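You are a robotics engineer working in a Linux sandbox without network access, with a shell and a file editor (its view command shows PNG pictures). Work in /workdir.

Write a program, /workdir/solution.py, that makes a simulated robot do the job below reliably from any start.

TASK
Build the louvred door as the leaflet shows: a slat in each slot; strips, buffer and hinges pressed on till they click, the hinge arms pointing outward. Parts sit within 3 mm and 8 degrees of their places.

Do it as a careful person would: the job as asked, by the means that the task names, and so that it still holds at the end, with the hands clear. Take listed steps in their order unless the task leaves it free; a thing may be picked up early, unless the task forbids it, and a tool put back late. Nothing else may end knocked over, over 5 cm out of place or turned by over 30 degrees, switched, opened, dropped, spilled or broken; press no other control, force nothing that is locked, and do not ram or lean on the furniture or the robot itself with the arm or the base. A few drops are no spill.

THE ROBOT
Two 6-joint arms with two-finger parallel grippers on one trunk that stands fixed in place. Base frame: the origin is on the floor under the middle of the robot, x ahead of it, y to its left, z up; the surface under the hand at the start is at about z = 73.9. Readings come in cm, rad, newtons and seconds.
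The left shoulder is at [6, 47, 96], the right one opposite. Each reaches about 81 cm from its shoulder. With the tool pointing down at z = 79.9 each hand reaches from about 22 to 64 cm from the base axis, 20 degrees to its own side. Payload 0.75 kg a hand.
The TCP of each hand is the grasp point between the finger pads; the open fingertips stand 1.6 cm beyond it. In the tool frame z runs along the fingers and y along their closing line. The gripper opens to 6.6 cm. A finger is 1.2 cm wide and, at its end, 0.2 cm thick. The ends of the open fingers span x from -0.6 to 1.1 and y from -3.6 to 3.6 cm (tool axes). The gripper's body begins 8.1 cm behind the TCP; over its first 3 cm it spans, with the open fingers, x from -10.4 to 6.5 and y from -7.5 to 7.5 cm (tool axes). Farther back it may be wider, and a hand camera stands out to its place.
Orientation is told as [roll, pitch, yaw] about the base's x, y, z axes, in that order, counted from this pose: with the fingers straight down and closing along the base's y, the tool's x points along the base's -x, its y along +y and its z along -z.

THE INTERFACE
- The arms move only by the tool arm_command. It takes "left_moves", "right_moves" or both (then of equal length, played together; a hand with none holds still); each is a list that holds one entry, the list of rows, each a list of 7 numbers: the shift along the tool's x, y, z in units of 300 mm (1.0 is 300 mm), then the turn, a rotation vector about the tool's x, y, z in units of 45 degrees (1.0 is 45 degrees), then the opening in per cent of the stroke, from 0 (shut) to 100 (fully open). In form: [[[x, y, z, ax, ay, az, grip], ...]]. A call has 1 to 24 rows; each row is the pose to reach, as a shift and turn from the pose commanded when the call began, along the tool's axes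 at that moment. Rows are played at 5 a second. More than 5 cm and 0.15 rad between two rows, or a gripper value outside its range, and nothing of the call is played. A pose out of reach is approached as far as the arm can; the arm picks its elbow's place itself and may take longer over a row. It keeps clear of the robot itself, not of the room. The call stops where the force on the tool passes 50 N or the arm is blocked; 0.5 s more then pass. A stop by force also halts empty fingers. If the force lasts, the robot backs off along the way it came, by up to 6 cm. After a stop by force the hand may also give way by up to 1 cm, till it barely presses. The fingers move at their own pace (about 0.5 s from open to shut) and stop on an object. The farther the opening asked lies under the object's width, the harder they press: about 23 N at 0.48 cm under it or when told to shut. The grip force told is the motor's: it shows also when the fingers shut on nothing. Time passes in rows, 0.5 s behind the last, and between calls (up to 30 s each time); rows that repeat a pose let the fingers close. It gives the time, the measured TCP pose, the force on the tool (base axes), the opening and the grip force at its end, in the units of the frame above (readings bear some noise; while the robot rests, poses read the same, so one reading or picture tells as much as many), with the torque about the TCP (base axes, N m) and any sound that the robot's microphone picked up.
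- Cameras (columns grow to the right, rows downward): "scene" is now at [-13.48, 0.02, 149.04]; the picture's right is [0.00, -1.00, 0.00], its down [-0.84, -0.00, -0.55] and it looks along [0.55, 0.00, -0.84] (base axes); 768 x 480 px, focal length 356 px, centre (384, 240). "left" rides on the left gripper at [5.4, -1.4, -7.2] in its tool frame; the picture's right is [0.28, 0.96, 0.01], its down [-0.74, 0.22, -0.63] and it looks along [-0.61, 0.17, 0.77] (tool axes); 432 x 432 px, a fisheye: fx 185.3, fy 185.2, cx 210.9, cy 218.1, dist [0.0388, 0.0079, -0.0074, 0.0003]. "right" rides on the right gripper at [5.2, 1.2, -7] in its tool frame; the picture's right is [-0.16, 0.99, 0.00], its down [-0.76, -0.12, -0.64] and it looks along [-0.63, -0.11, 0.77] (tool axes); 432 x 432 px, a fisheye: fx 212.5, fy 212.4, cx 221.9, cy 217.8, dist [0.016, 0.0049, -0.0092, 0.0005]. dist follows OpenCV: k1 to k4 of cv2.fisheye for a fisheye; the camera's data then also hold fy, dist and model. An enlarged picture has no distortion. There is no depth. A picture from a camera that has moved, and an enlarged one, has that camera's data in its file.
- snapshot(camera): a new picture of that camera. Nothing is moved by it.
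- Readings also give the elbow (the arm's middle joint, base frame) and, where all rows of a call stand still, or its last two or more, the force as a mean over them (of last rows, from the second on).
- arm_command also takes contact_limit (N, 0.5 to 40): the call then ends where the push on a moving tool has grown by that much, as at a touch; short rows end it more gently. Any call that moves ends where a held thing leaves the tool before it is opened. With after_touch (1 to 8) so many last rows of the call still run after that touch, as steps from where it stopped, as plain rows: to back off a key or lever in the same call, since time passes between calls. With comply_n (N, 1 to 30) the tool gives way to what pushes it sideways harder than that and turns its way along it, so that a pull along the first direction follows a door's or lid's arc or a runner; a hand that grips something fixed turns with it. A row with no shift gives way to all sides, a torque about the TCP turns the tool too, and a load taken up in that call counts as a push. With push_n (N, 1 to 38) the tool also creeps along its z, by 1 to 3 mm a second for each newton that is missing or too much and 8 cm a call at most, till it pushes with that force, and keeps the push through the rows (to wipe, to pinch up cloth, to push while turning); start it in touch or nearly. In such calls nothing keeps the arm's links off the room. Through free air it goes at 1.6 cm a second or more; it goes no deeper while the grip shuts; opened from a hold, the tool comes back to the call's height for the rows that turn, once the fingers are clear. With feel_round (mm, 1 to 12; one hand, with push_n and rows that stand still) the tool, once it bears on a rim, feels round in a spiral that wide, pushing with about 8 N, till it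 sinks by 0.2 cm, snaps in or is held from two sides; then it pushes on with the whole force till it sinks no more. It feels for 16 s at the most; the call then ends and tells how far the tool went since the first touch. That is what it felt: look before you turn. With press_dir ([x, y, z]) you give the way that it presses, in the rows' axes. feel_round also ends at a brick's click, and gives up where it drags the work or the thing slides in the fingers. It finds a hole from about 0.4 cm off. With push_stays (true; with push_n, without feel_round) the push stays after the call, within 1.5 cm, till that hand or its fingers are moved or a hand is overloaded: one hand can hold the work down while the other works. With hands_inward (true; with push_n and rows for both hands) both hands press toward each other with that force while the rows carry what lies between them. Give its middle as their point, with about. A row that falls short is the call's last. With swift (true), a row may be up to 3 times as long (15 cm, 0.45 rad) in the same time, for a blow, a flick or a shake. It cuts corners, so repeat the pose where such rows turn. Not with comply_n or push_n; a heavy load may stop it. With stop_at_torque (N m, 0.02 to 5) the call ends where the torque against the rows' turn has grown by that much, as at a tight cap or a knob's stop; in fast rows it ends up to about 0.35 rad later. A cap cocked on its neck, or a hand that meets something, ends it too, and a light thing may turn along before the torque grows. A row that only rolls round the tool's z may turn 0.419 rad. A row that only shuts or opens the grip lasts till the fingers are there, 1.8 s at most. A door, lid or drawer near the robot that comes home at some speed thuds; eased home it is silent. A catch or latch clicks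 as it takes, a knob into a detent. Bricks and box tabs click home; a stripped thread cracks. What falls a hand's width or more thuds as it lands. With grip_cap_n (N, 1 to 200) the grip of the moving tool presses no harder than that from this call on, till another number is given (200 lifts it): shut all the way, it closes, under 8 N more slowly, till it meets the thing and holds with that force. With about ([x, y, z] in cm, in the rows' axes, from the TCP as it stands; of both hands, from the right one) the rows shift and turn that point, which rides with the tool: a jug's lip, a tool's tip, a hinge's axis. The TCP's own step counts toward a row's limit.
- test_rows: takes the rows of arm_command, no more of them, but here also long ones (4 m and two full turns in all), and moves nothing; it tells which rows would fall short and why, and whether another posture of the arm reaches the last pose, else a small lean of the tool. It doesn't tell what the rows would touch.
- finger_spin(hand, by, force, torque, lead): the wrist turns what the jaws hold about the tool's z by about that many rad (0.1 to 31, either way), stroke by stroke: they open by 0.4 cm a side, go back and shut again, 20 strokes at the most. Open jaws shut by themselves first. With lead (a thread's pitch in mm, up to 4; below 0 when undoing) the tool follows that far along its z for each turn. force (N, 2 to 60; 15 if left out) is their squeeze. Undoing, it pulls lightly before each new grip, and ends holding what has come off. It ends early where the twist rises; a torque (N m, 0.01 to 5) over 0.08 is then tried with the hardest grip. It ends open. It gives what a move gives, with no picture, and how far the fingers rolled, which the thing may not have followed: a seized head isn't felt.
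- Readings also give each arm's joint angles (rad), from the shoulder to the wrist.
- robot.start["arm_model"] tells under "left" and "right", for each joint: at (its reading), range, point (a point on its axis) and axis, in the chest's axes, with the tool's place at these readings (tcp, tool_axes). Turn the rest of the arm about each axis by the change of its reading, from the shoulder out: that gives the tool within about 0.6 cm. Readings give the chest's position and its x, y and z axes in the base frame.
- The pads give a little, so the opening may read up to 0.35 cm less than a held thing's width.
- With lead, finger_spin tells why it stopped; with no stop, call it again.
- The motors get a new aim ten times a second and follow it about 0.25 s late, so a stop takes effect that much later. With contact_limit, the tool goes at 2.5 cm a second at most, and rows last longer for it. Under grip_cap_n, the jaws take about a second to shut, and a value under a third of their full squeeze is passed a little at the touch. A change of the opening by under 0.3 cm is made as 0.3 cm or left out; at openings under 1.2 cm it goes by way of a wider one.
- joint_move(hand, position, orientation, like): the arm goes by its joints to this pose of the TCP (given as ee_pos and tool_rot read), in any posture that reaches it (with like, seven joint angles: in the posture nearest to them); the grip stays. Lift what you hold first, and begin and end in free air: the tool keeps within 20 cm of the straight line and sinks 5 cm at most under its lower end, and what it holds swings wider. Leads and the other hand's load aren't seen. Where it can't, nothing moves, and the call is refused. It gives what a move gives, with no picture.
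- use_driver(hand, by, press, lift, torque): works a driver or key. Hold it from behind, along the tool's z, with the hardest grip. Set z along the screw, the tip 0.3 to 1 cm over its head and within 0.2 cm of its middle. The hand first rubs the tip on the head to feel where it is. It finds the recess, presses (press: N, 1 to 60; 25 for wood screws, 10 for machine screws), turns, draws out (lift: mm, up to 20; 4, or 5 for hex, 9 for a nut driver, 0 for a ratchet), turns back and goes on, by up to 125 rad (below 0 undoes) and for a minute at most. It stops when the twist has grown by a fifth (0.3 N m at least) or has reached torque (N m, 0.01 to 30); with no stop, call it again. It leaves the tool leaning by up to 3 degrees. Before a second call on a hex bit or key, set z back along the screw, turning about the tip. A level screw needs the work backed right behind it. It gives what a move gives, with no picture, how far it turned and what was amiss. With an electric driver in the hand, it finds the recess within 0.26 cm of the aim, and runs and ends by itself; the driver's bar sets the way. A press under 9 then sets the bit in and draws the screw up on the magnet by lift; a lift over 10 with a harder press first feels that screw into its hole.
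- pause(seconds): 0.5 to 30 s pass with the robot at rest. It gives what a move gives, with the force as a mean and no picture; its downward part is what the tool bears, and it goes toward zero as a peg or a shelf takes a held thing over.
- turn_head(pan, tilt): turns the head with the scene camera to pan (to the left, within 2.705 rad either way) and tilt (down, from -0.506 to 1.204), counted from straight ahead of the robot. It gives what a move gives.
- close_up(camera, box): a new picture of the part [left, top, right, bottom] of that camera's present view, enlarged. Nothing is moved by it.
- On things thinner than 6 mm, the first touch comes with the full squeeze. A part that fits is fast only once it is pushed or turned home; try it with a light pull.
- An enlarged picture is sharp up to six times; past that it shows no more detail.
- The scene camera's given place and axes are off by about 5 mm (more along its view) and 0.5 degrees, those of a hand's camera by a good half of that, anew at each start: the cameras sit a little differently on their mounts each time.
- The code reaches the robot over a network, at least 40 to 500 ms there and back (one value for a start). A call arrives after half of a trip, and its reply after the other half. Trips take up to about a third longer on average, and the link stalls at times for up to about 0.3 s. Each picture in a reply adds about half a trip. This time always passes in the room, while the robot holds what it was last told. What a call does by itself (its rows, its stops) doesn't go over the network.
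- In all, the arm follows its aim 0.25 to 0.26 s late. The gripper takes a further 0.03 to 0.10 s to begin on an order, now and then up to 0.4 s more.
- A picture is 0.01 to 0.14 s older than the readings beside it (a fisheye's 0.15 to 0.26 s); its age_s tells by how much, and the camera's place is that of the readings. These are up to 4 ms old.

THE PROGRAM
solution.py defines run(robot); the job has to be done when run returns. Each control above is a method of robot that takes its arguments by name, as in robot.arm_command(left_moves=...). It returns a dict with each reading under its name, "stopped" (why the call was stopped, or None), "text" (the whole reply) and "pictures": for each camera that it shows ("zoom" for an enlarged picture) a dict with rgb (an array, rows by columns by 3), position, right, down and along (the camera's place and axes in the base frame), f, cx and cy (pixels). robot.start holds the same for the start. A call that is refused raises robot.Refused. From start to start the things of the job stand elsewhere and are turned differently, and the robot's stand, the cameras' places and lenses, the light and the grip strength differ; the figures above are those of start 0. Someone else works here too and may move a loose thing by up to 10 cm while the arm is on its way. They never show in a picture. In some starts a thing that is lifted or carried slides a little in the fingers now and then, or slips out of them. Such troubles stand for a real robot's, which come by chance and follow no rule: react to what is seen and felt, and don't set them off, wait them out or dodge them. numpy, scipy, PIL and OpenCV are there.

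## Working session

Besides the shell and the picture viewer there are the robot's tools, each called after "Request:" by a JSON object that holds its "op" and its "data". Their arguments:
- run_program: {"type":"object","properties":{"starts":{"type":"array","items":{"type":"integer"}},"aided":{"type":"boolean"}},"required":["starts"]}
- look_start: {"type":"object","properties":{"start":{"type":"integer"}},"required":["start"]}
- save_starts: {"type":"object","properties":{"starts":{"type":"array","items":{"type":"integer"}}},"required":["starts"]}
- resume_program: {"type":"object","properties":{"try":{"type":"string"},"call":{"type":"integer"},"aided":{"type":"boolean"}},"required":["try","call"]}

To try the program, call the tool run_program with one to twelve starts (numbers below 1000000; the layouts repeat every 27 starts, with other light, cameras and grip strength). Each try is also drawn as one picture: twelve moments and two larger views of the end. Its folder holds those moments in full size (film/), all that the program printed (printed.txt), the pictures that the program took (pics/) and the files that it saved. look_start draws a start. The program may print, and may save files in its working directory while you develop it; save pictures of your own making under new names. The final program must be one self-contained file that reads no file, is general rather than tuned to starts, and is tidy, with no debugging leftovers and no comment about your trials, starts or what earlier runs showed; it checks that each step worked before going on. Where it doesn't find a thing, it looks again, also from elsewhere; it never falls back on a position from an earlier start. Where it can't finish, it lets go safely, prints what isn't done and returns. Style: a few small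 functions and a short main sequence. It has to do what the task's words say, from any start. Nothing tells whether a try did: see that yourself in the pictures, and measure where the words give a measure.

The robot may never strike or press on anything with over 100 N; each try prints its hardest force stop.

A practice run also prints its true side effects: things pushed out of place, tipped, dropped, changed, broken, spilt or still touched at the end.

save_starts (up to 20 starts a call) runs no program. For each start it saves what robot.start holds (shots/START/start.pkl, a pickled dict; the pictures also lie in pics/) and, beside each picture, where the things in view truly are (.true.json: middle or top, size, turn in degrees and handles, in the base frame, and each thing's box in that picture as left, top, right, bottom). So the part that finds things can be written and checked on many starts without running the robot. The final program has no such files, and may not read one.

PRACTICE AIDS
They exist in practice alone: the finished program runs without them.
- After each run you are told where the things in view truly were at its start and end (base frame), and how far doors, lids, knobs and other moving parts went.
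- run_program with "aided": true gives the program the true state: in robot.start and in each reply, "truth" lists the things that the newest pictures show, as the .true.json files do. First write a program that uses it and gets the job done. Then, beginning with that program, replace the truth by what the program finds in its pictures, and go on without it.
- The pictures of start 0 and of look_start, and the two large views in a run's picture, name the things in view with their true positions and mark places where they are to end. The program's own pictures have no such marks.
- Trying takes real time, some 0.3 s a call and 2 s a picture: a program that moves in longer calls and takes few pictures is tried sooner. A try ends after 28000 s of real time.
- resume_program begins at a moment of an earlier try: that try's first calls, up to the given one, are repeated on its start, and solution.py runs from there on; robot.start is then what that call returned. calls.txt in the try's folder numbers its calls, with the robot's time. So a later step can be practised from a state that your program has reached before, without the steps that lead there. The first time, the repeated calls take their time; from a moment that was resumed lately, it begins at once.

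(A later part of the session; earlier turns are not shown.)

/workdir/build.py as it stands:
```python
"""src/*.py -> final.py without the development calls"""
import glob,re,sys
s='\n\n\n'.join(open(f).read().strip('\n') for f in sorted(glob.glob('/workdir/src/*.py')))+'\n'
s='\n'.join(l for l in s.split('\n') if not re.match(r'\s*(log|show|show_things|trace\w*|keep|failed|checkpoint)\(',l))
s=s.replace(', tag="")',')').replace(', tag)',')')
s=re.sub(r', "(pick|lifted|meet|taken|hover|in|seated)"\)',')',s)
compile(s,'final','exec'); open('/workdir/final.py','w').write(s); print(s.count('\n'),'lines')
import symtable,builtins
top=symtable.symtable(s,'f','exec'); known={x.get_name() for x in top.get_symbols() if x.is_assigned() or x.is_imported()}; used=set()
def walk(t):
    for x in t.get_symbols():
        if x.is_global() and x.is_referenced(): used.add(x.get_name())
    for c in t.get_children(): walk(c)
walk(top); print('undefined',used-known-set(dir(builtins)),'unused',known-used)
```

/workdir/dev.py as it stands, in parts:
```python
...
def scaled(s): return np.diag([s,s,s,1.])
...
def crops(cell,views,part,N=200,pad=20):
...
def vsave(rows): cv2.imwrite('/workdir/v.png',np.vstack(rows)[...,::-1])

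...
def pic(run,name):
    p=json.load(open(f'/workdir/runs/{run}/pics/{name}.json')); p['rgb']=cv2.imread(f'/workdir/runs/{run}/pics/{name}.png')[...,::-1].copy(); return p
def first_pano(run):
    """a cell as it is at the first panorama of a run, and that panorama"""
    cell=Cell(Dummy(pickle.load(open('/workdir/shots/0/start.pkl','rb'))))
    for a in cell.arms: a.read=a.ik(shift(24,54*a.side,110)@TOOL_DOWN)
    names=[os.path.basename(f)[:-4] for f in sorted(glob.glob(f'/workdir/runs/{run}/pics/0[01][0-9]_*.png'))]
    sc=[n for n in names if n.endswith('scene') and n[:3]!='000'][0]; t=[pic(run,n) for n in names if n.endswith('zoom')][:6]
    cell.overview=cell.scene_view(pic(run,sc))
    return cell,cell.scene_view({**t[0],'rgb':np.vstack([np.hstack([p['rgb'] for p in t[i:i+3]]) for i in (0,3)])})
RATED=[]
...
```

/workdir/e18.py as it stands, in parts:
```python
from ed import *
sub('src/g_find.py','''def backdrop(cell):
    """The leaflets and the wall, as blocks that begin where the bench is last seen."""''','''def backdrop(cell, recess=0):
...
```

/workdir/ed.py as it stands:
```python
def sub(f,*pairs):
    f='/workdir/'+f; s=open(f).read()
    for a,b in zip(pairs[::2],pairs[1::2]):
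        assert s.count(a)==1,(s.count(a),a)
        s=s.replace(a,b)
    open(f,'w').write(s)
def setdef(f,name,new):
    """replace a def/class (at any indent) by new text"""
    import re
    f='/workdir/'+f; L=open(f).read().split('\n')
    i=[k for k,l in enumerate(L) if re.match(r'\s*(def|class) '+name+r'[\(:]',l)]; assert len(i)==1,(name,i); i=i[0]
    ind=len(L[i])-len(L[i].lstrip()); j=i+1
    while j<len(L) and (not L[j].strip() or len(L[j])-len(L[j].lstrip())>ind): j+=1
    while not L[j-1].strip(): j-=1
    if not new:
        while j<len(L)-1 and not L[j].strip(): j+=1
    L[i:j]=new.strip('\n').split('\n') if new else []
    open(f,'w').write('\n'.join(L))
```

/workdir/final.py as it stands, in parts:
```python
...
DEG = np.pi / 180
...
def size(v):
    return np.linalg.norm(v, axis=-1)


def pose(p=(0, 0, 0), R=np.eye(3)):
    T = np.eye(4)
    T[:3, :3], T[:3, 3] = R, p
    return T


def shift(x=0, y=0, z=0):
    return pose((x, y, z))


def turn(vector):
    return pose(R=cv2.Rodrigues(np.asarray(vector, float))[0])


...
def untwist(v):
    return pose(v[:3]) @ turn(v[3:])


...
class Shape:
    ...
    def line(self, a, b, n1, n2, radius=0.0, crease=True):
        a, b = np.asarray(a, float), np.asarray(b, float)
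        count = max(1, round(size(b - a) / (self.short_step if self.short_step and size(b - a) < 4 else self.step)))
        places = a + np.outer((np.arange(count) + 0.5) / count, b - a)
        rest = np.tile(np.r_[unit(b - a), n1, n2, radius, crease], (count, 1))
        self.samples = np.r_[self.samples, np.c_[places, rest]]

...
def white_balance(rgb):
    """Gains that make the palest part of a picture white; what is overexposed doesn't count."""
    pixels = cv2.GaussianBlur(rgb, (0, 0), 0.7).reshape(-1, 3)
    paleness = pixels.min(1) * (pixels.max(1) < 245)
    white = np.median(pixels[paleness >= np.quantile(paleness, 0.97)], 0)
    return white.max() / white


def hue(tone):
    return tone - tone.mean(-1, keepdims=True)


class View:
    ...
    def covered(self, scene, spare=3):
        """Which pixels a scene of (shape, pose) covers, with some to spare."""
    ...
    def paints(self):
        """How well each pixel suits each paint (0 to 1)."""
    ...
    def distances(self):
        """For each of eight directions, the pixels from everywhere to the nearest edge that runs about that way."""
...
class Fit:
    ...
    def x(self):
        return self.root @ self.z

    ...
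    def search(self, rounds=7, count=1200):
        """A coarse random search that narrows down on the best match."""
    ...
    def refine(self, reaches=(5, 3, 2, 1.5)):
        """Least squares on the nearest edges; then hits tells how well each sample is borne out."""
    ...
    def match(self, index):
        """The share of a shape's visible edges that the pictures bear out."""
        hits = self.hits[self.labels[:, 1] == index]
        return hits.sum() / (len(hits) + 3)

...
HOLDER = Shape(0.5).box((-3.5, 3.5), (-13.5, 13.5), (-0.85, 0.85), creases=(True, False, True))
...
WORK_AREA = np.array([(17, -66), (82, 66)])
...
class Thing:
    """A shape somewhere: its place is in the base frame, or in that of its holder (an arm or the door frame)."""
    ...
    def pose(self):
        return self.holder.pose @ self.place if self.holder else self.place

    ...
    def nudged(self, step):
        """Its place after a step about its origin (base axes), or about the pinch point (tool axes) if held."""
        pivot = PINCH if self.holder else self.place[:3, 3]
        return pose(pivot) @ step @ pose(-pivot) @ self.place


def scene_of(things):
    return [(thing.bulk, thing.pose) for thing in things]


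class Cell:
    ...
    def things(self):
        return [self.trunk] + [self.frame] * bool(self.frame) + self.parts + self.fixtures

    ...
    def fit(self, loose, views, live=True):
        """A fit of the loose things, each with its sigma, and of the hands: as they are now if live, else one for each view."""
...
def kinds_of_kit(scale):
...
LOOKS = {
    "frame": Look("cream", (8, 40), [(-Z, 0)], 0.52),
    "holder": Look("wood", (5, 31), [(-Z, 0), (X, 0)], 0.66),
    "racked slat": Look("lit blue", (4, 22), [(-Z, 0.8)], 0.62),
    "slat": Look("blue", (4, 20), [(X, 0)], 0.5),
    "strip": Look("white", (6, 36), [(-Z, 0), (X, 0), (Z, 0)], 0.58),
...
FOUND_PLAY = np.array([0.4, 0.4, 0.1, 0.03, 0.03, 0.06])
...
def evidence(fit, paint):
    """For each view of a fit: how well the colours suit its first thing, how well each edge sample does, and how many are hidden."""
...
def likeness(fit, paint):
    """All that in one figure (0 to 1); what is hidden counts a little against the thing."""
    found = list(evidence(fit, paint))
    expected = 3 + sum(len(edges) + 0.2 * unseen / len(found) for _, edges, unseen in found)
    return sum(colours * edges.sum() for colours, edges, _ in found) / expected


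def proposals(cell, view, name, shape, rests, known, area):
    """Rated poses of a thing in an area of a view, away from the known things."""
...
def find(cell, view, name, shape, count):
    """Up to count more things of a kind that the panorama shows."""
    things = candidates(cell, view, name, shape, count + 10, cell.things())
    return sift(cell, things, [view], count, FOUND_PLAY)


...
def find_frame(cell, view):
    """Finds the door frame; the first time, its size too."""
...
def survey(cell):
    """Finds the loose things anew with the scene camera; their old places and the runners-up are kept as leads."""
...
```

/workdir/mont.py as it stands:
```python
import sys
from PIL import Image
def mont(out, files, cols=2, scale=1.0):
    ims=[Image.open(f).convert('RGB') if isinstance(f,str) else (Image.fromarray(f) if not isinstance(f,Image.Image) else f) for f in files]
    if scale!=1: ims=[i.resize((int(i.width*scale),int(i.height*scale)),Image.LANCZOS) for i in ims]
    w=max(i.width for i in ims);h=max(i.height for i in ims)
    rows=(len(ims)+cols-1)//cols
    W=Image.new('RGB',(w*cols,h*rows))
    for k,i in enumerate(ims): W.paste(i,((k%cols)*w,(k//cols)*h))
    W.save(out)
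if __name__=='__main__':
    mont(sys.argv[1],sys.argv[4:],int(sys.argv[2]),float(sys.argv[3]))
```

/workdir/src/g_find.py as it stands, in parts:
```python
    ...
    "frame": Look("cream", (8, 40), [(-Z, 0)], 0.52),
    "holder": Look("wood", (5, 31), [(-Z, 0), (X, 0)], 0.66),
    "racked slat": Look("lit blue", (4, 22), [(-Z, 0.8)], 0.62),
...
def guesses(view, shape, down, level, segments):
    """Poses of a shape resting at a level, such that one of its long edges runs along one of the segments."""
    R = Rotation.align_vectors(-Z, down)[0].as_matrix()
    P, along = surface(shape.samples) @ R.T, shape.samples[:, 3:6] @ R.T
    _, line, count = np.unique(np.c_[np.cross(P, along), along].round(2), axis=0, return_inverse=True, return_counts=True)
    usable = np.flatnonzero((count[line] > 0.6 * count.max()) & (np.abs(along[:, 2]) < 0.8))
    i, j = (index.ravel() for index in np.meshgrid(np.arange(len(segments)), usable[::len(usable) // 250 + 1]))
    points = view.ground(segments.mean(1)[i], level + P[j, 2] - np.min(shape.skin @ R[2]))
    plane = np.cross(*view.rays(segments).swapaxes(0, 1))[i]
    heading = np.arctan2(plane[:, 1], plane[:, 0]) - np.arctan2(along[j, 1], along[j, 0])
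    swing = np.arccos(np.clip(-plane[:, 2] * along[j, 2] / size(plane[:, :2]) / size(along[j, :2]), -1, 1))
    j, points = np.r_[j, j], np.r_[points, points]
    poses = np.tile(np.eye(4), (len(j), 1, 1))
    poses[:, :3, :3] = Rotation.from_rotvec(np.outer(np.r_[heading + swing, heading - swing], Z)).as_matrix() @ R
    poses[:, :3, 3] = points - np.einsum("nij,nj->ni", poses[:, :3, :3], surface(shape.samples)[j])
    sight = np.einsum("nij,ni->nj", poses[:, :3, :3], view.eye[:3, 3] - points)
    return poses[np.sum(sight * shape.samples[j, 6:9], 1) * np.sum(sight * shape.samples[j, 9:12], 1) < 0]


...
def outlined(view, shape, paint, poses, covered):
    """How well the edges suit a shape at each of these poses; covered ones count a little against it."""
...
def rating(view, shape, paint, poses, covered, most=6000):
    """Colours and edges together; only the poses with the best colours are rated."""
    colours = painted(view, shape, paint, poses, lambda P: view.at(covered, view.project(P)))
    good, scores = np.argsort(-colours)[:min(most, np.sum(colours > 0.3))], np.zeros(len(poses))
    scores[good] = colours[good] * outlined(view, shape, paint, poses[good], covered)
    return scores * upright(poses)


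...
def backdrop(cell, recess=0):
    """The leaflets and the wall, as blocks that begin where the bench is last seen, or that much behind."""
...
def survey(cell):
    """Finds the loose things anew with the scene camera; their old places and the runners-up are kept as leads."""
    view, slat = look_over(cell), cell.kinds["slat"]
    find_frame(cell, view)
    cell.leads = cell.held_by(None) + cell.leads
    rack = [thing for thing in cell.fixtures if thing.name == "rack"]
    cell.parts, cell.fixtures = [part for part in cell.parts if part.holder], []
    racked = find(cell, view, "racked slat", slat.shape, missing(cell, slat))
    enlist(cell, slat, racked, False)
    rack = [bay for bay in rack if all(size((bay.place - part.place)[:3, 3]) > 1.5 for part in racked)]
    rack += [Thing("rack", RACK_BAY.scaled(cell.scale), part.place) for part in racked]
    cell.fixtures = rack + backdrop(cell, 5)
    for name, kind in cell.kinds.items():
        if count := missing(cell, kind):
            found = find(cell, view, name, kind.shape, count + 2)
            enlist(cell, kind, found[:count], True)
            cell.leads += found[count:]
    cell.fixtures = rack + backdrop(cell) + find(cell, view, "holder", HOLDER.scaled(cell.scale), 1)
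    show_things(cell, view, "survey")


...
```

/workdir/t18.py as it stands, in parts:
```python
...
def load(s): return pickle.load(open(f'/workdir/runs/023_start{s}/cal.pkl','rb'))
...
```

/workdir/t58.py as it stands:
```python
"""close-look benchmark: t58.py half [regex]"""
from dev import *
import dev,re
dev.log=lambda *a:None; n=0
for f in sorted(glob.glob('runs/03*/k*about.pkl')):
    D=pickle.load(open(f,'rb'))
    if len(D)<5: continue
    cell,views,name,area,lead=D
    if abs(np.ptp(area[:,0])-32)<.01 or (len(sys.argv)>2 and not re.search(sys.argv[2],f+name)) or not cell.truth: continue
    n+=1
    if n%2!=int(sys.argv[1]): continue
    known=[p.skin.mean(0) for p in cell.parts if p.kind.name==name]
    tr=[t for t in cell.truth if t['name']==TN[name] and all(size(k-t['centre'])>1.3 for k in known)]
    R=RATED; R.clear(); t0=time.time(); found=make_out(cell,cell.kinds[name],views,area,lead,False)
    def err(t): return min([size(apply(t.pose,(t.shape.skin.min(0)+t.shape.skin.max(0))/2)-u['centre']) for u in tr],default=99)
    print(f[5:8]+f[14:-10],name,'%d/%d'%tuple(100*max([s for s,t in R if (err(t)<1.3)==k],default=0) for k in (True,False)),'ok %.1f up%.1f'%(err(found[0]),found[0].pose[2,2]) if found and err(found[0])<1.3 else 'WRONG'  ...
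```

```bash
cd /workdir && cat > t64.py <<'E'
"""offline: holder in the first panorama of runs"""
from dev import *
import dev
for run in sys.argv[1:]:
    g=white_balance(pic(run,'000_scene')['rgb']); p0=pic
    def bal(r,n):
        p=p0(r,n); p['rgb']=(p['rgb']*g).round().clip(0,255).astype(np.uint8); return p
    dev.pic=bal
    cell,v=first_pano(run); dev.pic=p0
    find_frame(cell,v); cell.kinds=kinds_of_kit(cell.scale); dev.look_over=lambda c:v; dev.show_things=lambda *a:None
    pickle.dump((cell,v),open('pano/%s.pkl'%run,'wb'))
    survey(cell); R=[r for r in RATED if r[1].name=='holder']
    for s,t in sorted(R,key=lambda p:-p[0])[:11]: print(round(s,2),t.pose[:3,3],t.pose[2,:3])
    H=Thing('holder',HOLDER.scaled(cell.scale),shift(44,-39.3,cell.table+3.5*cell.scale)@turn(Z*102*DEG)@turn(Y*np.pi/2))
    f=cell.fit({H:FOUND_PLAY*2},[v],False).search().refine(); H.place=H.nudged(untwist(f.x[:6])); print(f.match(0),likeness(f,'wood'),[(c,e.mean()) for c,e,_ in evidence(f,'wood')],H.pose[:3,3])
    a=crops(cell,[v],H,400)[:,:800]; v.rgb=np.dstack([(255*v.paints['wood']).astype(np.uint8)]*3)
    vsave([np.hstack([a,crops(cell,[v],H,400)[:,:400]])])
E
python t64.py 035_start145; ls pano | tr '\n' ' '
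```

```text
   0 frame [0.36, 0.37, 0.4, 0.47, 0.73, 0.93] 1.04 [42.629  1.687 77.555  0.     0.    -1.528]
   0 frame [0.47, 0.6, 0.73, 0.93] 1.04 [42.629  1.687 77.555  0.     0.    -1.528]
   0 find racked slat 8 ['*91', '*90', '*87', '*86', '*86', '*86', '*74', '*73', '47', '46', '46'] [36.4 36.7 76.4] [35.7 33.6 76.4] [33.7 24.4 76.4]
   0 find strip 4 ['*89', '*81', '47', '45', '44', '40', '38'] [ 48.4 -28.6  73.9] [ 50.2 -23.1  73.9]
   0 find hinge 4 ['*68', '*65', '52', '49', '40', '37', '34'] [ 65.8 -38.6  75.1] [ 29.9 -23.3  75.6]
   0 find buffer 3 ['30', '27', '23', '22', '22', '22']
   0 find holder 1 ['45', '43', '42', '39']
0.46 [ 27.211 -35.923  74.774] [-0.04   0.012  0.999]
0.43 [ 27.535 -39.465  74.785] [-0.043 -0.002  0.999]
0.43 [ 49.691 -46.68   74.791] [-0.046  0.004  0.999]
0.4 [ 38.524 -44.118  74.791] [ 0.01  -0.004  1.   ]
0.39 [ 54.095 -45.769  74.785] [-0.045 -0.001  0.999]
0.38 [ 63.842 -50.355  74.787] [0.108 0.008 0.994]
0.37 [ 35.508 -53.107  74.784] [0.111 0.001 0.994]
0.37 [ 44.565 -42.355  77.533] [-1.     0.015  0.007]
0.34 [ 51.312 -43.595  77.538] [-1.     0.003  0.006]
0.29 [57.737  8.497 74.795] [-0.003 -0.006  1.   ]
0.27 [ 76.697 -20.422  74.78 ] [-0.106  0.002  0.994]
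0.8863247803404285 0.31770285306402213 [(np.float64(1.0), np.float32(0.32224146))] [ 44.491 -39.613  77.603]
028_start28.pkl 028_start29.pkl 028_start33.pkl 028_start35.pkl 028_start36.pkl 028_start37.pkl 028_start39.pkl 028_start41.pkl 028_start44.pkl 028_start45.pkl 031_start27.pkl 031_start30.pkl 031_start31.pkl 031_start32.pkl 031_start34.pkl 031_start38.pkl 032_start32.pkl 032_start42.pkl 032_start43.pkl 032_start46.pkl 033_start40.pkl 033_start41.pkl 033_start62.pkl 033_start67.pkl 033_start84.pkl 033_start87.pkl 033_start91.pkl 033_start93.pkl 033_start96.pkl 033_start98.pkl 035_start145.pkl 
```

View /workdir/v.png

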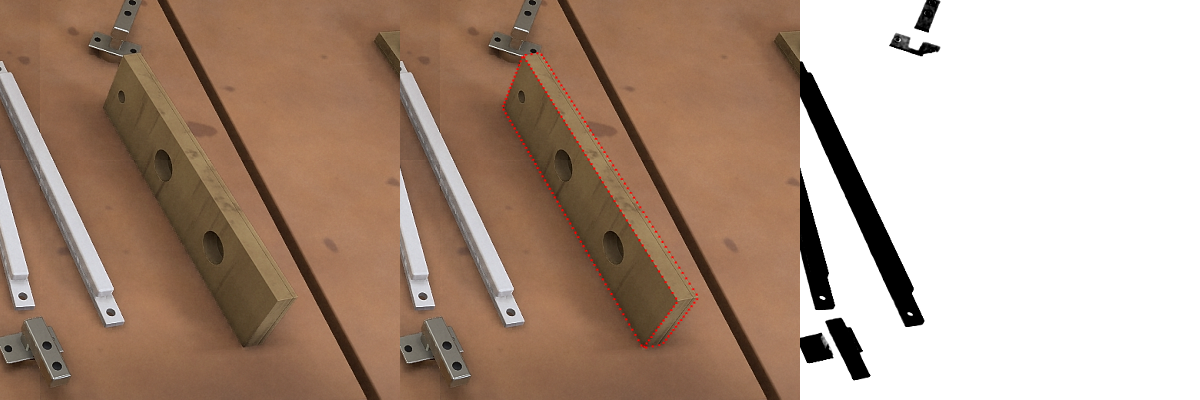

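```bash
cd /workdir && cat > t65.py <<'E'
from dev import *
rows=[]
for f in ['035_start145','033_start91']:
    cell,v=pickle.load(open('pano/%s.pkl'%f,'rb')); v.bench=cell.overview.bench; cell.parts=[]; cell.fixtures=[]
    H=Thing('holder',HOLDER.scaled(cell.scale),shift(44,-39.3,cell.table+3.5*cell.scale)@turn(Z*102*DEG)@turn(Y*np.pi/2))
    f=cell.fit({H:FOUND_PLAY*2},[v],False).search().refine(); print(f.match(0),likeness(f,'wood'),[(c,e.mean()) for c,e,_ in evidence(f,'wood')],f.x); H.place=H.nudged(untwist(f.x[:6]))
    a=crops(cell,[v],H,330)[:,330:660]; rgb=v.rgb.copy()
    v.rgb=np.dstack([(255*(v.distances.min(0)<.5)).astype(np.uint8)]*3); b=crops(cell,[v],H,330)[:,:330]
    for s in v.segments: cv2.line(rgb,*[tuple(p) for p in s.round().astype(int)],(255,0,0))
    v.rgb=rgb
    rows.append(np.hstack([a,b,crops(cell,[v],H,330)[:,:330]]))
    poses,scores=proposals(cell,v,'holder',H.shape,LOOKS['holder'].rests,cell.things(),WORK_AREA)
    d=size(poses[:,:3,3]-H.pose[:3,3]); i=np.argsort(d)[:6]; print(len(poses),scores.max(),d[i],scores[i])
vsave(rows)
E
python t65.py
```

```text
0.8862850804992344 0.7860387524528683 [(np.float64(1.0), np.float32(0.79726785))] [ 0.491 -0.313  0.068  0.     0.002 -0.005]
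11330 0.4804576062616447 [1.714 1.714 1.718 1.718 1.731 1.731] [0.328 0.344 0.324 0.359 0.307 0.32 ]
0.8750320915479511 0.7945996494920041 [(np.float64(1.0), np.float32(0.80595106))] [-0.194 -0.219 -0.04  -0.001  0.001 -0.009]
10737 0.7844373740647969 [0.111 0.111 0.151 0.151 0.392 0.392] [0.754 0.746 0.769 0.784 0.724 0.702]
```

View /workdir/v.png

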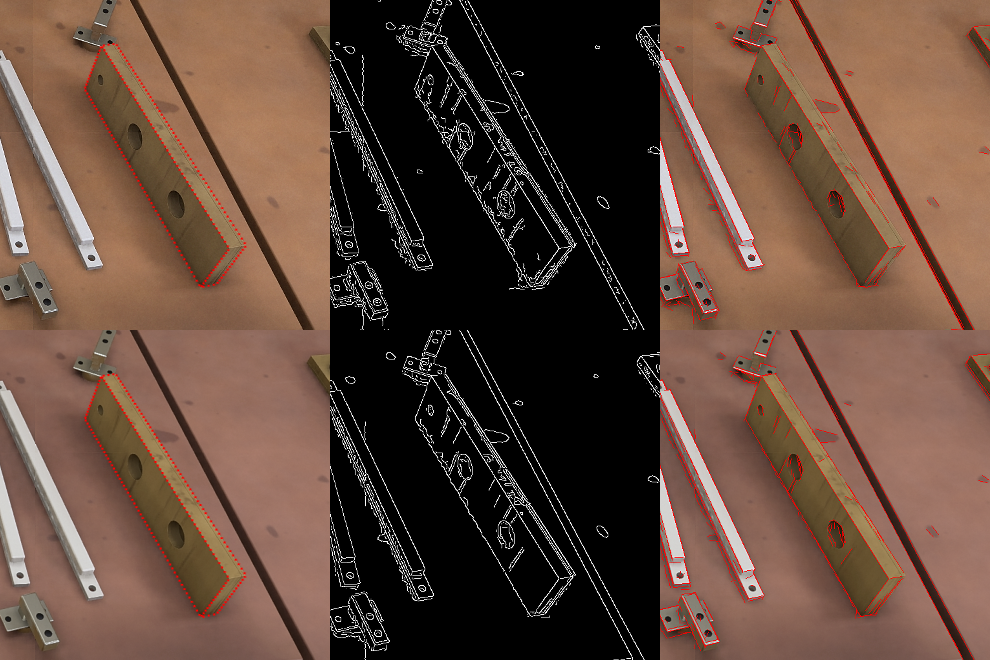

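```bash
cd /workdir && cat > t66.py <<'E'
from dev import *
import dev
for f in sorted(glob.glob('pano/*.pkl')):
    cell,v=pickle.load(open(f,'rb')); v.bench=cell.overview.bench
    H=[t for t in cell.fixtures if t.name=='holder'] or [Thing('holder',HOLDER.scaled(cell.scale),shift(44.5,-39.6,cell.table+3.5*cell.scale)@turn(Z*102*DEG)@turn(Y*np.pi/2))]
    m=v.covered(scene_of(H),0); out=v.covered(scene_of(H),40)&~v.covered(scene_of(H+cell.things()),5)
    d=v.tone-v.bench; g=d[...,1]-d[...,0]; y=d[...,1]-(0.6*d[...,0]+0.4*d[...,2])
    print(f[5:8]+f[-7:-4],hue(v.bench),'g-r',np.quantile(g[m],[.15,.5]),np.quantile(g[out],[.5,.85]),'y',np.quantile(y[m],[.15,.5]),np.quantile(y[out],[.5,.85]))
E
python t66.py
```

```text
028t28 [ 0.264  0.039 -0.303] g-r [0.079 0.093] [-0.     0.008] y [0.036 0.046] [-0.004  0.002]
028t29 [ 0.184  0.03  -0.214] g-r [0.003 0.013] [-0.004  0.006] y [-0.007  0.   ] [0.002 0.008]
028t33 [ 0.211  0.068 -0.279] g-r [-0.06  -0.044] [-0.001  0.005] y [-0.098 -0.082] [0.005 0.01 ]
028t35 [ 0.264 -0.015 -0.25 ] g-r [0.083 0.099] [-0.014 -0.006] y [0.054 0.066] [-0.007 -0.001]
028t36 [ 0.249  0.096 -0.345] g-r [-0.023 -0.015] [0.002 0.009] y [-0.106 -0.097] [-0.005  0.004]
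028t37 [ 0.191  0.027 -0.218] g-r [-0.027 -0.017] [-0.021 -0.013] y [-0.009 -0.003] [-0.008 -0.003]
028t39 [ 0.182 -0.016 -0.166] g-r [-0.04  -0.031] [-0.027 -0.014] y [-0.     0.007] [-0.021 -0.016]
028t41 [ 0.216  0.028 -0.244] g-r [0.01  0.021] [-0.02  -0.008] y [-0.004  0.005] [-0.007  0.002]
028t44 [ 0.174  0.057 -0.231] g-r [-0.006  0.   ] [-0.002  0.004] y [-0.003  0.003] [-0.005  0.002]
028t45 [ 0.288  0.08  -0.368] g-r [0.035 0.042] [-0.008 -0.   ] y [-0.071 -0.065] [-0.001  0.007]
031t27 [ 0.239 -0.025 -0.214] g-r [0.113 0.121] [-0.007  0.007] y [0.107 0.117] [-0.008 -0.003]
031t30 [ 0.236  0.05  -0.286] g-r [0.045 0.055] [-0.012 -0.004] y [-0.018 -0.001] [-0.008 -0.001]
031t31 [ 0.157 -0.045 -0.111] g-r [0.011 0.018] [0.006 0.014] y [0.042 0.051] [0.    0.006]
031t32 [ 0.235  0.021 -0.256] g-r [0.006 0.014] [0.006 0.014] y [-0.029 -0.023] [0.001 0.007]
031t34 [ 0.171 -0.037 -0.134] g-r [0.039 0.048] [-0.008 -0.001] y [0.063 0.071] [-0.008 -0.002]
031t38 [ 0.181  0.08  -0.261] g-r [-0.052 -0.044] [0.    0.009] y [-0.047 -0.038] [-0.004  0.004]
032t32 [ 0.236  0.021 -0.257] g-r [0.006 0.014] [0.007 0.014] y [-0.029 -0.023] [0.001 0.008]
032t42 [ 0.165 -0.033 -0.133] g-r [0.051 0.058] [-0.033 -0.024] y [0.054 0.061] [-0.024 -0.019]
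032t43 [ 0.219  0.021 -0.24 ] g-r [0.043 0.054] [-0.006  0.002] y [-0.     0.006] [-0.003  0.002]
032t46 [ 0.193 -0.022 -0.171] g-r [0.022 0.033] [-0.007  0.003] y [0.038 0.05 ] [-0.009 -0.005]
033t40 [ 0.168 -0.029 -0.138] g-r [-0.006  0.007] [-0.026  0.149] y [0.034 0.045] [-0.02   0.058]
033t41 [ 0.216  0.027 -0.243] g-r [0.011 0.022] [-0.018 -0.007] y [-0.003  0.007] [-0.006  0.004]
033t62 [ 0.224 -0.017 -0.207] g-r [0.102 0.116] [-0.036 -0.026] y [0.065 0.073] [-0.014 -0.008]
033t67 [ 0.148  0.013 -0.161] g-r [-0.056 -0.049] [-0.028 -0.023] y [0.015 0.026] [-0.018 -0.013]
033t84 [ 0.159 -0.013 -0.146] g-r [0.026 0.033] [-0.011 -0.004] y [0.028 0.035] [-0.008 -0.003]
033t87 [ 0.14   0.038 -0.178] g-r [-0.024 -0.013] [0.003 0.009] y [0.011 0.019] [0.002 0.007]
033t91 [ 0.16  -0.025 -0.135] g-r [0.026 0.034] [-0.051 -0.043] y [0.093 0.103] [-0.037 -0.032]
033t93 [ 0.178  0.008 -0.185] g-r [-0.026 -0.018] [-0.043 -0.036] y [0.016 0.025] [-0.029 -0.026]
033t96 [ 0.164 -0.03  -0.134] g-r [0.054 0.064] [0.002 0.014] y [0.081 0.089] [-0.004  0.   ]
033t98 [ 0.168  0.039 -0.208] g-r [-0.002  0.005] [-0.014 -0.008] y [-0.005  0.   ] [-0.003  0.002]
035145 [ 0.221 -0.014 -0.207] g-r [0.065 0.077] [-0.012 -0.001] y [0.06 0.07] [-0.004  0.004]
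```

```bash
cd /workdir && cat > t67.py <<'E'
"""offline holder finder on pano/*.pkl"""
from dev import *
import dev
dev.log=lambda *a:None
for f in sorted(glob.glob('pano/*.pkl'))[int(sys.argv[1])::2]:
    cell,v=pickle.load(open(f,'rb')); v.bench=cell.overview.bench
    H=([t for t in cell.fixtures if t.name=='holder'] or [Thing('holder',HOLDER.scaled(cell.scale),shift(44.5,-39.6,cell.table+3.5*cell.scale)@turn(Z*102*DEG)@turn(Y*np.pi/2))])[0]
    cell.fixtures=[t for t in cell.fixtures if t is not H]; RATED.clear(); N=[]
    g=guesses
    def cg(*a): r=g(*a); N.append((len(r),int((size(r[:,:3,3]-H.pose[:3,3])<.6).sum()))); return r
    dev.guesses=cg; t0=time.time()
    find(cell,v,'holder',HOLDER.scaled(cell.scale),1); dev.guesses=g
    ok=lambda t:size((t.pose-H.pose)[:3,3])<.8
    print(f[5:8]+f[-7:-4],N,'%d/%d'%tuple(100*max([s for s,t in RATED if ok(t)==k],default=0) for k in (True,False)),'%.1fs'%(time.time()-t0))
E
(python t67.py 0 > o_0.txt & python t67.py 1 > o_1.txt; wait); paste o_0.txt o_1.txt
```

```text
028t28 [(6264, 4), (6264, 0)] 74/61 2.1s	028t29 [(12096, 14), (12096, 0)] 75/62 2.3s
028t33 [(9504, 18), (9504, 0)] 81/64 2.0s	028t35 [(9504, 18), (9504, 0)] 74/56 2.1s
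028t36 [(12960, 20), (12960, 0)] 76/60 2.1s	028t37 [(6696, 0), (6696, 18)] 70/57 2.0s
028t39 [(11448, 6), (11448, 0)] 79/63 2.1s	028t41 [(6912, 16), (6912, 0)] 73/66 2.2s
028t44 [(5616, 12), (5616, 0)] 76/62 1.9s	028t45 [(10800, 14), (10800, 0)] 74/69 2.2s
031t27 [(6912, 12), (6912, 0)] 68/58 2.1s	031t30 [(6696, 8), (6696, 0)] 70/67 2.1s
031t31 [(5400, 4), (5400, 0)] 72/57 1.8s	031t32 [(7560, 14), (7560, 0)] 73/55 2.1s
031t34 [(7128, 6), (7128, 0)] 75/61 2.1s	031t38 [(5400, 12), (5400, 0)] 74/65 1.9s
032t32 [(7344, 20), (7344, 0)] 78/55 2.1s	032t42 [(6480, 4), (6480, 0)] 74/56 2.2s
032t43 [(6048, 14), (6048, 0)] 79/60 2.0s	032t46 [(7992, 4), (7992, 0)] 69/69 2.0s
033t40 [(10800, 6), (10800, 0)] 82/62 2.2s	033t41 [(6264, 10), (6264, 0)] 72/66 2.1s
033t62 [(9288, 26), (9288, 0)] 80/56 2.1s	033t67 [(10152, 24), (10152, 0)] 81/63 2.2s
033t84 [(5184, 8), (5184, 0)] 67/64 1.8s	033t87 [(8856, 16), (8856, 0)] 75/64 2.1s
033t91 [(5400, 0), (5400, 8)] 77/59 1.8s	033t93 [(8856, 6), (8856, 0)] 76/64 2.0s
033t96 [(9504, 6), (9504, 0)] 79/59 2.1s	033t98 [(5832, 8), (5832, 0)] 76/64 2.0s
035145 [(28512, 0), (28512, 0)] 0/49 2.2s	
```

```bash
cd /workdir && cat t56.sh t58.sh t49.sh; sh t56.sh > b56_old.txt 2>&1; sh t58.sh > b58_old.txt 2>&1; cat > e21.py <<'E'
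from ed import *
sub('src/g_find.py',
'''    return poses[np.sum(sight * shape.samples[j, 6:9], 1) * np.sum(sight * shape.samples[j, 9:12], 1) < 0]
''','''    facing = np.sum(np.einsum("nki,ni->nk", shape.samples[j, 6:12].reshape(-1, 2, 3), sight) > 0, 1)
    return poses[(facing == 1) | (facing * shape.samples[j, 13] == 2)]
''',
'''    good, scores = np.argsort(-colours)[:min(most, np.sum(colours > 0.3))], np.zeros(len(poses))
    scores[good] = colours[good] * outlined(view, shape, paint, poses[good], covered)
''','''    good, scores = np.flatnonzero(colours > max(0.3, np.sort(colours)[-most:].min(initial=1) - 1e-3)), np.zeros(len(poses))
    for some in np.array_split(good, len(good) // 4000 + 1):
        scores[some] = colours[some] * outlined(view, shape, paint, poses[some], covered)
''',
'''[(-Z, 0), (X, 0)], 0.66)''','''[(-Z, 0), (X, 0)], 0.58)''',
'''    rack = [thing for thing in cell.fixtures if thing.name == "rack"]
''','''    rack, holder = ([thing for thing in cell.fixtures if thing.name == name] for name in ("rack", "holder"))
''',
'''    cell.fixtures = rack + backdrop(cell) + find(cell, view, "holder", HOLDER.scaled(cell.scale), 1)
''','''    cell.fixtures = rack + backdrop(cell) + (find(cell, view, "holder", HOLDER.scaled(cell.scale), 1) or holder)
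''')
E
python e21.py; (python t67.py 0 > o_0.txt & python t67.py 1 > o_1.txt; wait); paste o_0.txt o_1.txt
```

```text
for i in 0 1; do python t56.py $i "$@" > o_$i.txt 2>&1 & done; wait; cat o_0.txt o_1.txt | sort | paste - -
for i in 0 1; do python t58.py $i "$@" > o_$i.txt 2>&1 & done; wait; cat o_0.txt o_1.txt | sort -k2,2 -k1,1 | paste - - -
for i in 0 1; do python t49.py $i "$@" > o_$i.txt 2>&1 & done; wait; cat o_0.txt o_1.txt | sort -k2,2 -k1,1 | paste - -
028t28 [(9396, 16), (9396, 0)] 74/60 2.1s	028t29 [(18144, 30), (18144, 0)] 75/62 2.3s
028t33 [(14256, 32), (14256, 0)] 81/67 2.1s	028t35 [(14256, 34), (14256, 0)] 77/56 2.4s
028t36 [(19440, 20), (19440, 0)] 76/60 2.2s	028t37 [(10044, 0), (10044, 26)] 73/55 2.1s
028t39 [(17172, 16), (17172, 0)] 79/66 2.1s	028t41 [(10368, 26), (10368, 0)] 73/66 2.2s
028t44 [(8424, 20), (8424, 0)] 76/62 2.1s	028t45 [(16200, 18), (16200, 0)] 74/69 2.2s
031t27 [(10368, 22), (10368, 0)] 78/62 2.1s	031t30 [(10044, 8), (10044, 0)] 70/67 2.1s
031t31 [(8100, 10), (8100, 0)] 74/57 2.0s	031t32 [(11340, 26), (11340, 0)] 74/55 2.0s
031t34 [(10692, 16), (10692, 0)] 76/59 2.1s	031t38 [(8100, 28), (8100, 0)] 76/65 2.0s
032t32 [(11016, 32), (11016, 0)] 78/55 2.0s	032t42 [(9720, 4), (9720, 0)] 74/54 2.0s
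032t43 [(9072, 24), (9072, 0)] 79/59 2.1s	032t46 [(11988, 18), (11988, 0)] 73/68 2.1s
033t40 [(16200, 16), (16200, 0)] 80/63 2.0s	033t41 [(9396, 16), (9396, 0)] 72/66 2.2s
033t62 [(13932, 44), (13932, 0)] 80/56 2.5s	033t67 [(15228, 46), (15228, 0)] 81/64 2.1s
033t84 [(7776, 12), (7776, 0)] 67/64 2.0s	033t87 [(13284, 28), (13284, 0)] 73/65 2.0s
033t91 [(8100, 0), (8100, 26)] 77/59 2.1s	033t93 [(13284, 26), (13284, 0)] 75/66 2.0s
033t96 [(14256, 12), (14256, 0)] 77/60 2.2s	033t98 [(8748, 12), (8748, 0)] 76/64 2.1s
035145 [(42768, 0), (42768, 16)] 74/58 2.0s	
```

```bash
cd /workdir && sh t56.sh > b56_new.txt 2>&1; sh t58.sh > b58_new.txt 2>&1; tr '\t' '\n' < b56_old.txt > x1; tr '\t' '\n' < b56_new.txt | cut -c6- > x2; paste x1 x2; echo; cat b58_old.txt | head -30; echo; cat b58_new.txt | head -30
```

```text
02828 s 84,82/41 h 73,60/42 b 45/27	 s 84,82/46 h 75,60/41 b 45/29
02829 s 85,73/31 h 72,56/36 b 44/24	 s 85,81/31 h 71,51/43 b 44/25
02833 s 90,82/32 h 76,63/36 b 77/27	 s 90,82/33 h 71,64/43 b 77/27
02835 s 85,83/41 h 72,53/45 b 63/25	 s 85,83/41 h 74,53/40 b 74/30
02836 s 85,85/28 h 70,61/36 b 75/31	 s 85,85/37 h 70,65/38 b 67/31
02837 s 83,76/45 h 63,63/47 b /30 !0/1	 s 89,81/44 h 66,63/37 b /30 !0/1
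02839 s 83,81/42 h 68,64/43 b 68/21	 s 85,79/42 h 66,64/42 b 68/21
02841 s 87,74/50 h 72,70/50 b 46/28	 s 87,74/59 h 72,70/48 b 46/23
02844 s 81,81/46 h 76,63/39 b 35/29	 s 81,68/42 h 73,62/39 b 35/23
02845 s 76,73/56 h 70,69/36 b 62/28	 s 75,73/55 h 70,69/35 b 62/28
03127 s 86,74/50 h 74,71/44 b 76/28	 s 86,74/52 h 71,70/44 b 76/28
03130 s 75,72/62 h 76,70/48 b 72/32	 s 75,72/62 h 69,68/39 b 66/30
03131 s 89,83/40 h 78,63/44 b 36/34	 s 74,73/29 h 78,65/42 b 60/26
03132 s 84,82/29 h 69,68/43 b 36/29	 s 86,84/23 h 69,67/43 b 36/27
03134 s 88,80/48 h 65,64/46 b 62/31	 s 87,81/48 h 65,64/47 b 62/31
03138 s 81,81/40 h 77,73/39 b 65/29	 s 81,81/31 h 76,75/45 b 65/29
03232 s 84,82/32 h 67,66/37 b 35/23	 s 86,84/36 h 69,68/33 b 35/25
03242 s 80,75/27 h 78,65/44 b 67/33	 s 81,80/28 h 73,69/47 b 67/33
03243 s 84,83/30 h 65,63/46 b 35/31 !0/1	 s 84,82/29 h 65,63/44 b 35/31 !0/1
03246 s 84,84/48 h 75,72/42 b 72/31	 s 84,84/39 h 77,65/43 b 72/31
03340 s 84,82/42 h 67,63/43 b 74/28	 s 89,79/45 h 67,66/45 b 74/26
03341 s 84,80/53 h 74,73/43 b 60/44	 s 84,80/50 h 72,70/49 b 60/44
03362 s 88,81/34 h 78,60/42 b 58/23	 s 88,82/32 h 76,58/41 b 64/34
03367 s 79,66/36 h 72,61/45 b 76/33	 s 71,66/41 h 71,60/38 b 76/31
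03384 s 76,74/61 h 72,67/45 b 65/29	 s 76,74/61 h 70,67/46 b 65/30
03387 s 87,84/34 h 77,64/44 b 83/30	 s 87,84/49 h 76,61/41 b 83/32
03391 s 83,78/38 h 72,65/46 b 42/33 !0/1	 s 89,79/38 h 70,65/38 b 42/33 !0/1
03393 s 85,76/29 h 76,67/42 b 71/26	 s 85,80/28 h 76,62/42 b 65/26
03396 s 82,82/35 h 80,63/51 b 75/24	 s 82,73/35 h 80,65/45 b 75/32
03398 s 82,72/51 h 76,64/50 b 35/35	 s 82,72/51 h 74,64/50 b 39/35
03545 s 89,81/27 h 68,65/43 b /30	 s 89,81/42 h 68,65/36 b /30
	

03340/k0904 buffer 73/0 ok 0.3 up-0.0	03341/k0771 buffer 68/0 ok 0.2 up-0.0	03362/k0952 buffer 56/0 ok 0.4 up-0.0
03367/k1093 buffer 75/0 ok 0.3 up-0.0	03384/k1071 buffer 74/8 ok 0.4 up-0.0	03384/k1118 buffer 72/0 ok 0.4 up-0.0
03387/k0995 buffer 77/0 ok 0.7 up-0.0	03393/k1075 buffer 81/0 ok 0.4 up-0.0	03396/k1031 buffer 69/0 ok 0.4 up-0.0
03398/k1017 buffer 47/0 ok 0.4 up-0.2	034108/k0902 buffer 60/0 ok 0.1 up-0.0	034110/k1161 buffer 60/0 ok 0.5 up-0.0
034112/k0861 buffer 71/0 ok 0.3 up-0.0	034114/k0941 buffer 79/13 ok 0.8 up-0.0	034115/k0960 buffer 66/0 ok 0.3 up-0.0
034119/k0975 buffer 61/10 ok 0.4 up-0.0	034120/k0753 buffer 78/0 ok 0.4 up-0.0	034123/k0833 buffer 81/0 ok 0.5 up-0.0
034125/k0968 buffer 0/48 WRONG	03340/k0789 hinge 72/38 ok 0.3 up1.0	03340/k0846 hinge 63/20 ok 0.4 up1.0
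03341/k0654 hinge 72/28 ok 0.4 up1.0	03341/k0712 hinge 71/26 ok 0.4 up1.0	03362/k0801 hinge 65/30 ok 0.4 up0.8
03362/k0881 hinge 43/41 MISS	03367/k0812 hinge 74/43 ok 0.5 up1.0	03367/k0964 hinge 67/27 ok 0.5 up1.0
03384/k0904 hinge 73/22 ok 0.6 up1.0	03384/k0988 hinge 73/34 ok 0.5 up1.0	03387/k0787 hinge 32/39 MISS
03387/k0796 hinge 63/24 ok 0.8 up0.8	03387/k0909 hinge 67/36 ok 0.8 up0.8	03387/k0936 hinge 71/42 ok 0.9 up0.8
03393/k0887 hinge 74/34 ok 0.3 up0.8	03393/k0912 hinge 72/31 ok 0.4 up0.8	03393/k1013 hinge 72/25 ok 0.5 up1.0
03396/k0686 hinge 75/31 ok 0.4 up0.8	03396/k0921 hinge 0/48 MISS	03396/k0979 hinge 75/25 ok 0.5 up1.0
03398/k0879 hinge 73/23 ok 0.2 up1.0	03398/k0961 hinge 72/24 ok 0.3 up1.0	034108/k0768 hinge 62/25 ok 0.2 up0.8
034108/k0846 hinge 78/27 ok 0.2 up1.0	034110/k0948 hinge 65/31 ok 0.6 up0.7	034110/k0974 hinge 63/29 ok 0.6 up0.7
034110/k1100 hinge 76/24 ok 0.6 up1.0	034112/k0697 hinge 75/34 ok 0.5 up1.0	034112/k0755 hinge 64/25 ok 0.4 up1.0
034114/k0769 hinge 75/33 ok 0.8 up1.0	034114/k0849 hinge 62/31 ok 0.8 up0.8	034114/k0884 hinge 63/27 ok 0.8 up0.8
034115/k0808 hinge 62/29 ok 0.5 up1.0	034115/k0905 hinge 64/28 ok 0.5 up1.0	034119/k0801 hinge 70/25 ok 0.2 up1.0
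034119/k0810 hinge 46/30 MISS	034119/k0918 hinge 74/25 ok 0.2 up1.0	034120/k0641 hinge 71/31 ok 0.4 up0.8
034120/k0697 hinge 68/29 ok 0.4 up1.0	034123/k0675 hinge 74/23 ok 0.3 up0.8	034123/k0775 hinge 70/29 ok 0.4 up1.0
034125/k0829 hinge 71/23 ok 0.4 up1.0	034125/k0910 hinge 74/38 ok 0.3 up1.0	03340/k0662 strip 82/47 ok 0.4 up1.0
03340/k0677 strip 80/51 ok 0.4 up1.0	03340/k0732 strip 83/48 ok 0.3 up1.0	03341/k0491 strip 76/52 ok 0.3 up1.0
03341/k0573 strip 82/45 ok 0.2 up1.0	03341/k0597 strip 81/55 ok 0.3 up1.0	03362/k0664 strip 85/50 ok 0.3 up1.0
03362/k0720 strip 87/47 ok 0.3 up1.0	03367/k0652 strip 87/52 ok 0.4 up1.0	03367/k0727 strip 85/46 ok 0.4 up1.0
03384/k0738 strip 77/53 ok 0.5 up1.0	03384/k0800 strip 82/56 ok 0.5 up1.0	03387/k0673 strip 86/45 ok 0.6 up1.0
03387/k0729 strip 79/53 ok 0.8 up1.0	03391/k0710 strip 78/42 ok 0.4 up1.0	03391/k0718 strip 79/40 ok 0.3 up1.0
03391/k0734 strip 78/42 ok 0.4 up1.0	03391/k0742 strip 78/46 ok 0.4 up1.0	03391/k0771 strip 80/42 ok 0.4 up1.0
03391/k0787 strip 77/49 ok 0.3 up1.0	03393/k0529 strip 80/53 ok 0.4 up1.0	03393/k0560 strip 79/51 ok 0.3 up1.0
03393/k0643 strip 72/48 ok 0.4 up1.0	03396/k0524 strip 75/51 ok 0.3 up1.0	03396/k0581 strip 84/49 ok 0.4 up1.0
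03398/k0713 strip 81/54 ok 0.4 up1.0	03398/k0773 strip 80/44 ok 0.3 up1.0	03398/k0797 strip 77/51 ok 0.3 up1.0

03340/k0904 buffer 73/0 ok 0.3 up-0.0	03341/k0771 buffer 65/0 ok 0.2 up-0.0	03362/k0952 buffer 63/0 ok 0.4 up-0.0
03367/k1093 buffer 75/0 ok 0.3 up-0.0	03384/k1071 buffer 74/8 ok 0.4 up-0.0	03384/k1118 buffer 72/0 ok 0.4 up-0.0
03387/k0995 buffer 77/0 ok 0.7 up-0.0	03393/k1075 buffer 81/10 ok 0.4 up-0.0	03396/k1031 buffer 69/0 ok 0.4 up-0.0
03398/k1017 buffer 47/12 ok 0.4 up-0.2	034108/k0902 buffer 60/0 ok 0.1 up-0.0	034110/k1161 buffer 60/0 ok 0.5 up-0.0
034112/k0861 buffer 71/0 ok 0.4 up-0.0	034114/k0941 buffer 79/13 ok 0.8 up-0.0	034115/k0960 buffer 66/0 ok 0.3 up-0.0
034119/k0975 buffer 61/12 ok 0.4 up-0.0	034120/k0753 buffer 78/0 ok 0.4 up-0.0	034123/k0833 buffer 81/0 ok 0.5 up-0.0
034125/k0968 buffer 0/48 WRONG	03340/k0789 hinge 72/38 ok 0.3 up1.0	03340/k0846 hinge 63/23 ok 0.4 up1.0
03341/k0654 hinge 72/28 ok 0.4 up1.0	03341/k0712 hinge 71/25 ok 0.4 up1.0	03362/k0801 hinge 65/31 ok 0.4 up0.8
03362/k0881 hinge 33/43 MISS	03367/k0812 hinge 74/29 ok 0.5 up1.0	03367/k0964 hinge 65/28 ok 0.5 up1.0
03384/k0904 hinge 73/26 ok 0.6 up1.0	03384/k0988 hinge 73/34 ok 0.5 up1.0	03387/k0787 hinge 32/39 MISS
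03387/k0796 hinge 63/29 ok 0.8 up0.8	03387/k0909 hinge 67/34 ok 0.8 up0.8	03387/k0936 hinge 71/46 ok 0.9 up0.8
03393/k0887 hinge 74/33 ok 0.3 up0.8	03393/k0912 hinge 72/28 ok 0.4 up0.8	03393/k1013 hinge 60/30 ok 0.5 up1.0
03396/k0686 hinge 75/31 ok 0.4 up0.8	03396/k0921 hinge 0/48 MISS	03396/k0979 hinge 75/25 ok 0.5 up1.0
03398/k0879 hinge 72/28 ok 0.2 up1.0	03398/k0961 hinge 72/24 ok 0.3 up1.0	034108/k0768 hinge 62/30 ok 0.2 up0.8
034108/k0846 hinge 78/24 ok 0.2 up1.0	034110/k0948 hinge 65/26 ok 0.6 up0.7	034110/k0974 hinge 63/26 ok 0.6 up0.7
034110/k1100 hinge 76/32 ok 0.6 up1.0	034112/k0697 hinge 74/34 ok 0.5 up1.0	034112/k0755 hinge 64/26 ok 0.4 up1.0
034114/k0769 hinge 73/28 ok 0.8 up1.0	034114/k0849 hinge 62/34 ok 0.8 up0.8	034114/k0884 hinge 65/26 ok 0.8 up0.8
034115/k0808 hinge 59/27 ok 0.6 up1.0	034115/k0905 hinge 67/31 ok 0.4 up1.0	034119/k0801 hinge 70/22 ok 0.2 up1.0
034119/k0810 hinge 53/32 ok 0.2 up1.0	034119/k0918 hinge 74/26 ok 0.2 up1.0	034120/k0641 hinge 71/31 ok 0.4 up0.8
034120/k0697 hinge 68/30 ok 0.4 up1.0	034123/k0675 hinge 74/21 ok 0.3 up0.8	034123/k0775 hinge 70/25 ok 0.4 up1.0
034125/k0829 hinge 71/24 ok 0.4 up1.0	034125/k0910 hinge 74/39 ok 0.3 up1.0	03340/k0662 strip 82/47 ok 0.4 up1.0
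03340/k0677 strip 80/51 ok 0.4 up1.0	03340/k0732 strip 83/48 ok 0.3 up1.0	03341/k0491 strip 76/52 ok 0.3 up1.0
03341/k0573 strip 82/42 ok 0.2 up1.0	03341/k0597 strip 81/58 ok 0.3 up1.0	03362/k0664 strip 85/50 ok 0.3 up1.0
03362/k0720 strip 87/47 ok 0.3 up1.0	03367/k0652 strip 87/52 ok 0.4 up1.0	03367/k0727 strip 85/47 ok 0.4 up1.0
03384/k0738 strip 77/53 ok 0.5 up1.0	03384/k0800 strip 81/55 ok 0.5 up1.0	03387/k0673 strip 86/47 ok 0.6 up1.0
03387/k0729 strip 79/54 ok 0.8 up1.0	03391/k0710 strip 78/41 ok 0.4 up1.0	03391/k0718 strip 79/38 ok 0.3 up1.0
03391/k0734 strip 78/46 ok 0.4 up1.0	03391/k0742 strip 78/50 ok 0.4 up1.0	03391/k0771 strip 80/45 ok 0.4 up1.0
03391/k0787 strip 77/46 ok 0.3 up1.0	03393/k0529 strip 80/49 ok 0.4 up1.0	03393/k0560 strip 79/50 ok 0.3 up1.0
03393/k0643 strip 72/48 ok 0.4 up1.0	03396/k0524 strip 75/51 ok 0.3 up1.0	03396/k0581 strip 84/49 ok 0.4 up1.0
03398/k0713 strip 81/54 ok 0.4 up1.0	03398/k0773 strip 82/43 ok 0.3 up1.0	03398/k0797 strip 79/51 ok 0.3 up1.0
```

```bash
cd /workdir && python build.py && cp sol_dev.py solution.py && cat solution.py && df -h /workdir | tail -1
```

```text
1934 lines
undefined set() unused {'run'}
import sys; sys.path.insert(0,'/workdir')
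import dev
def run(robot): dev.dev_run(robot)
/dev/vda        252G   21G   61G  26% /
```

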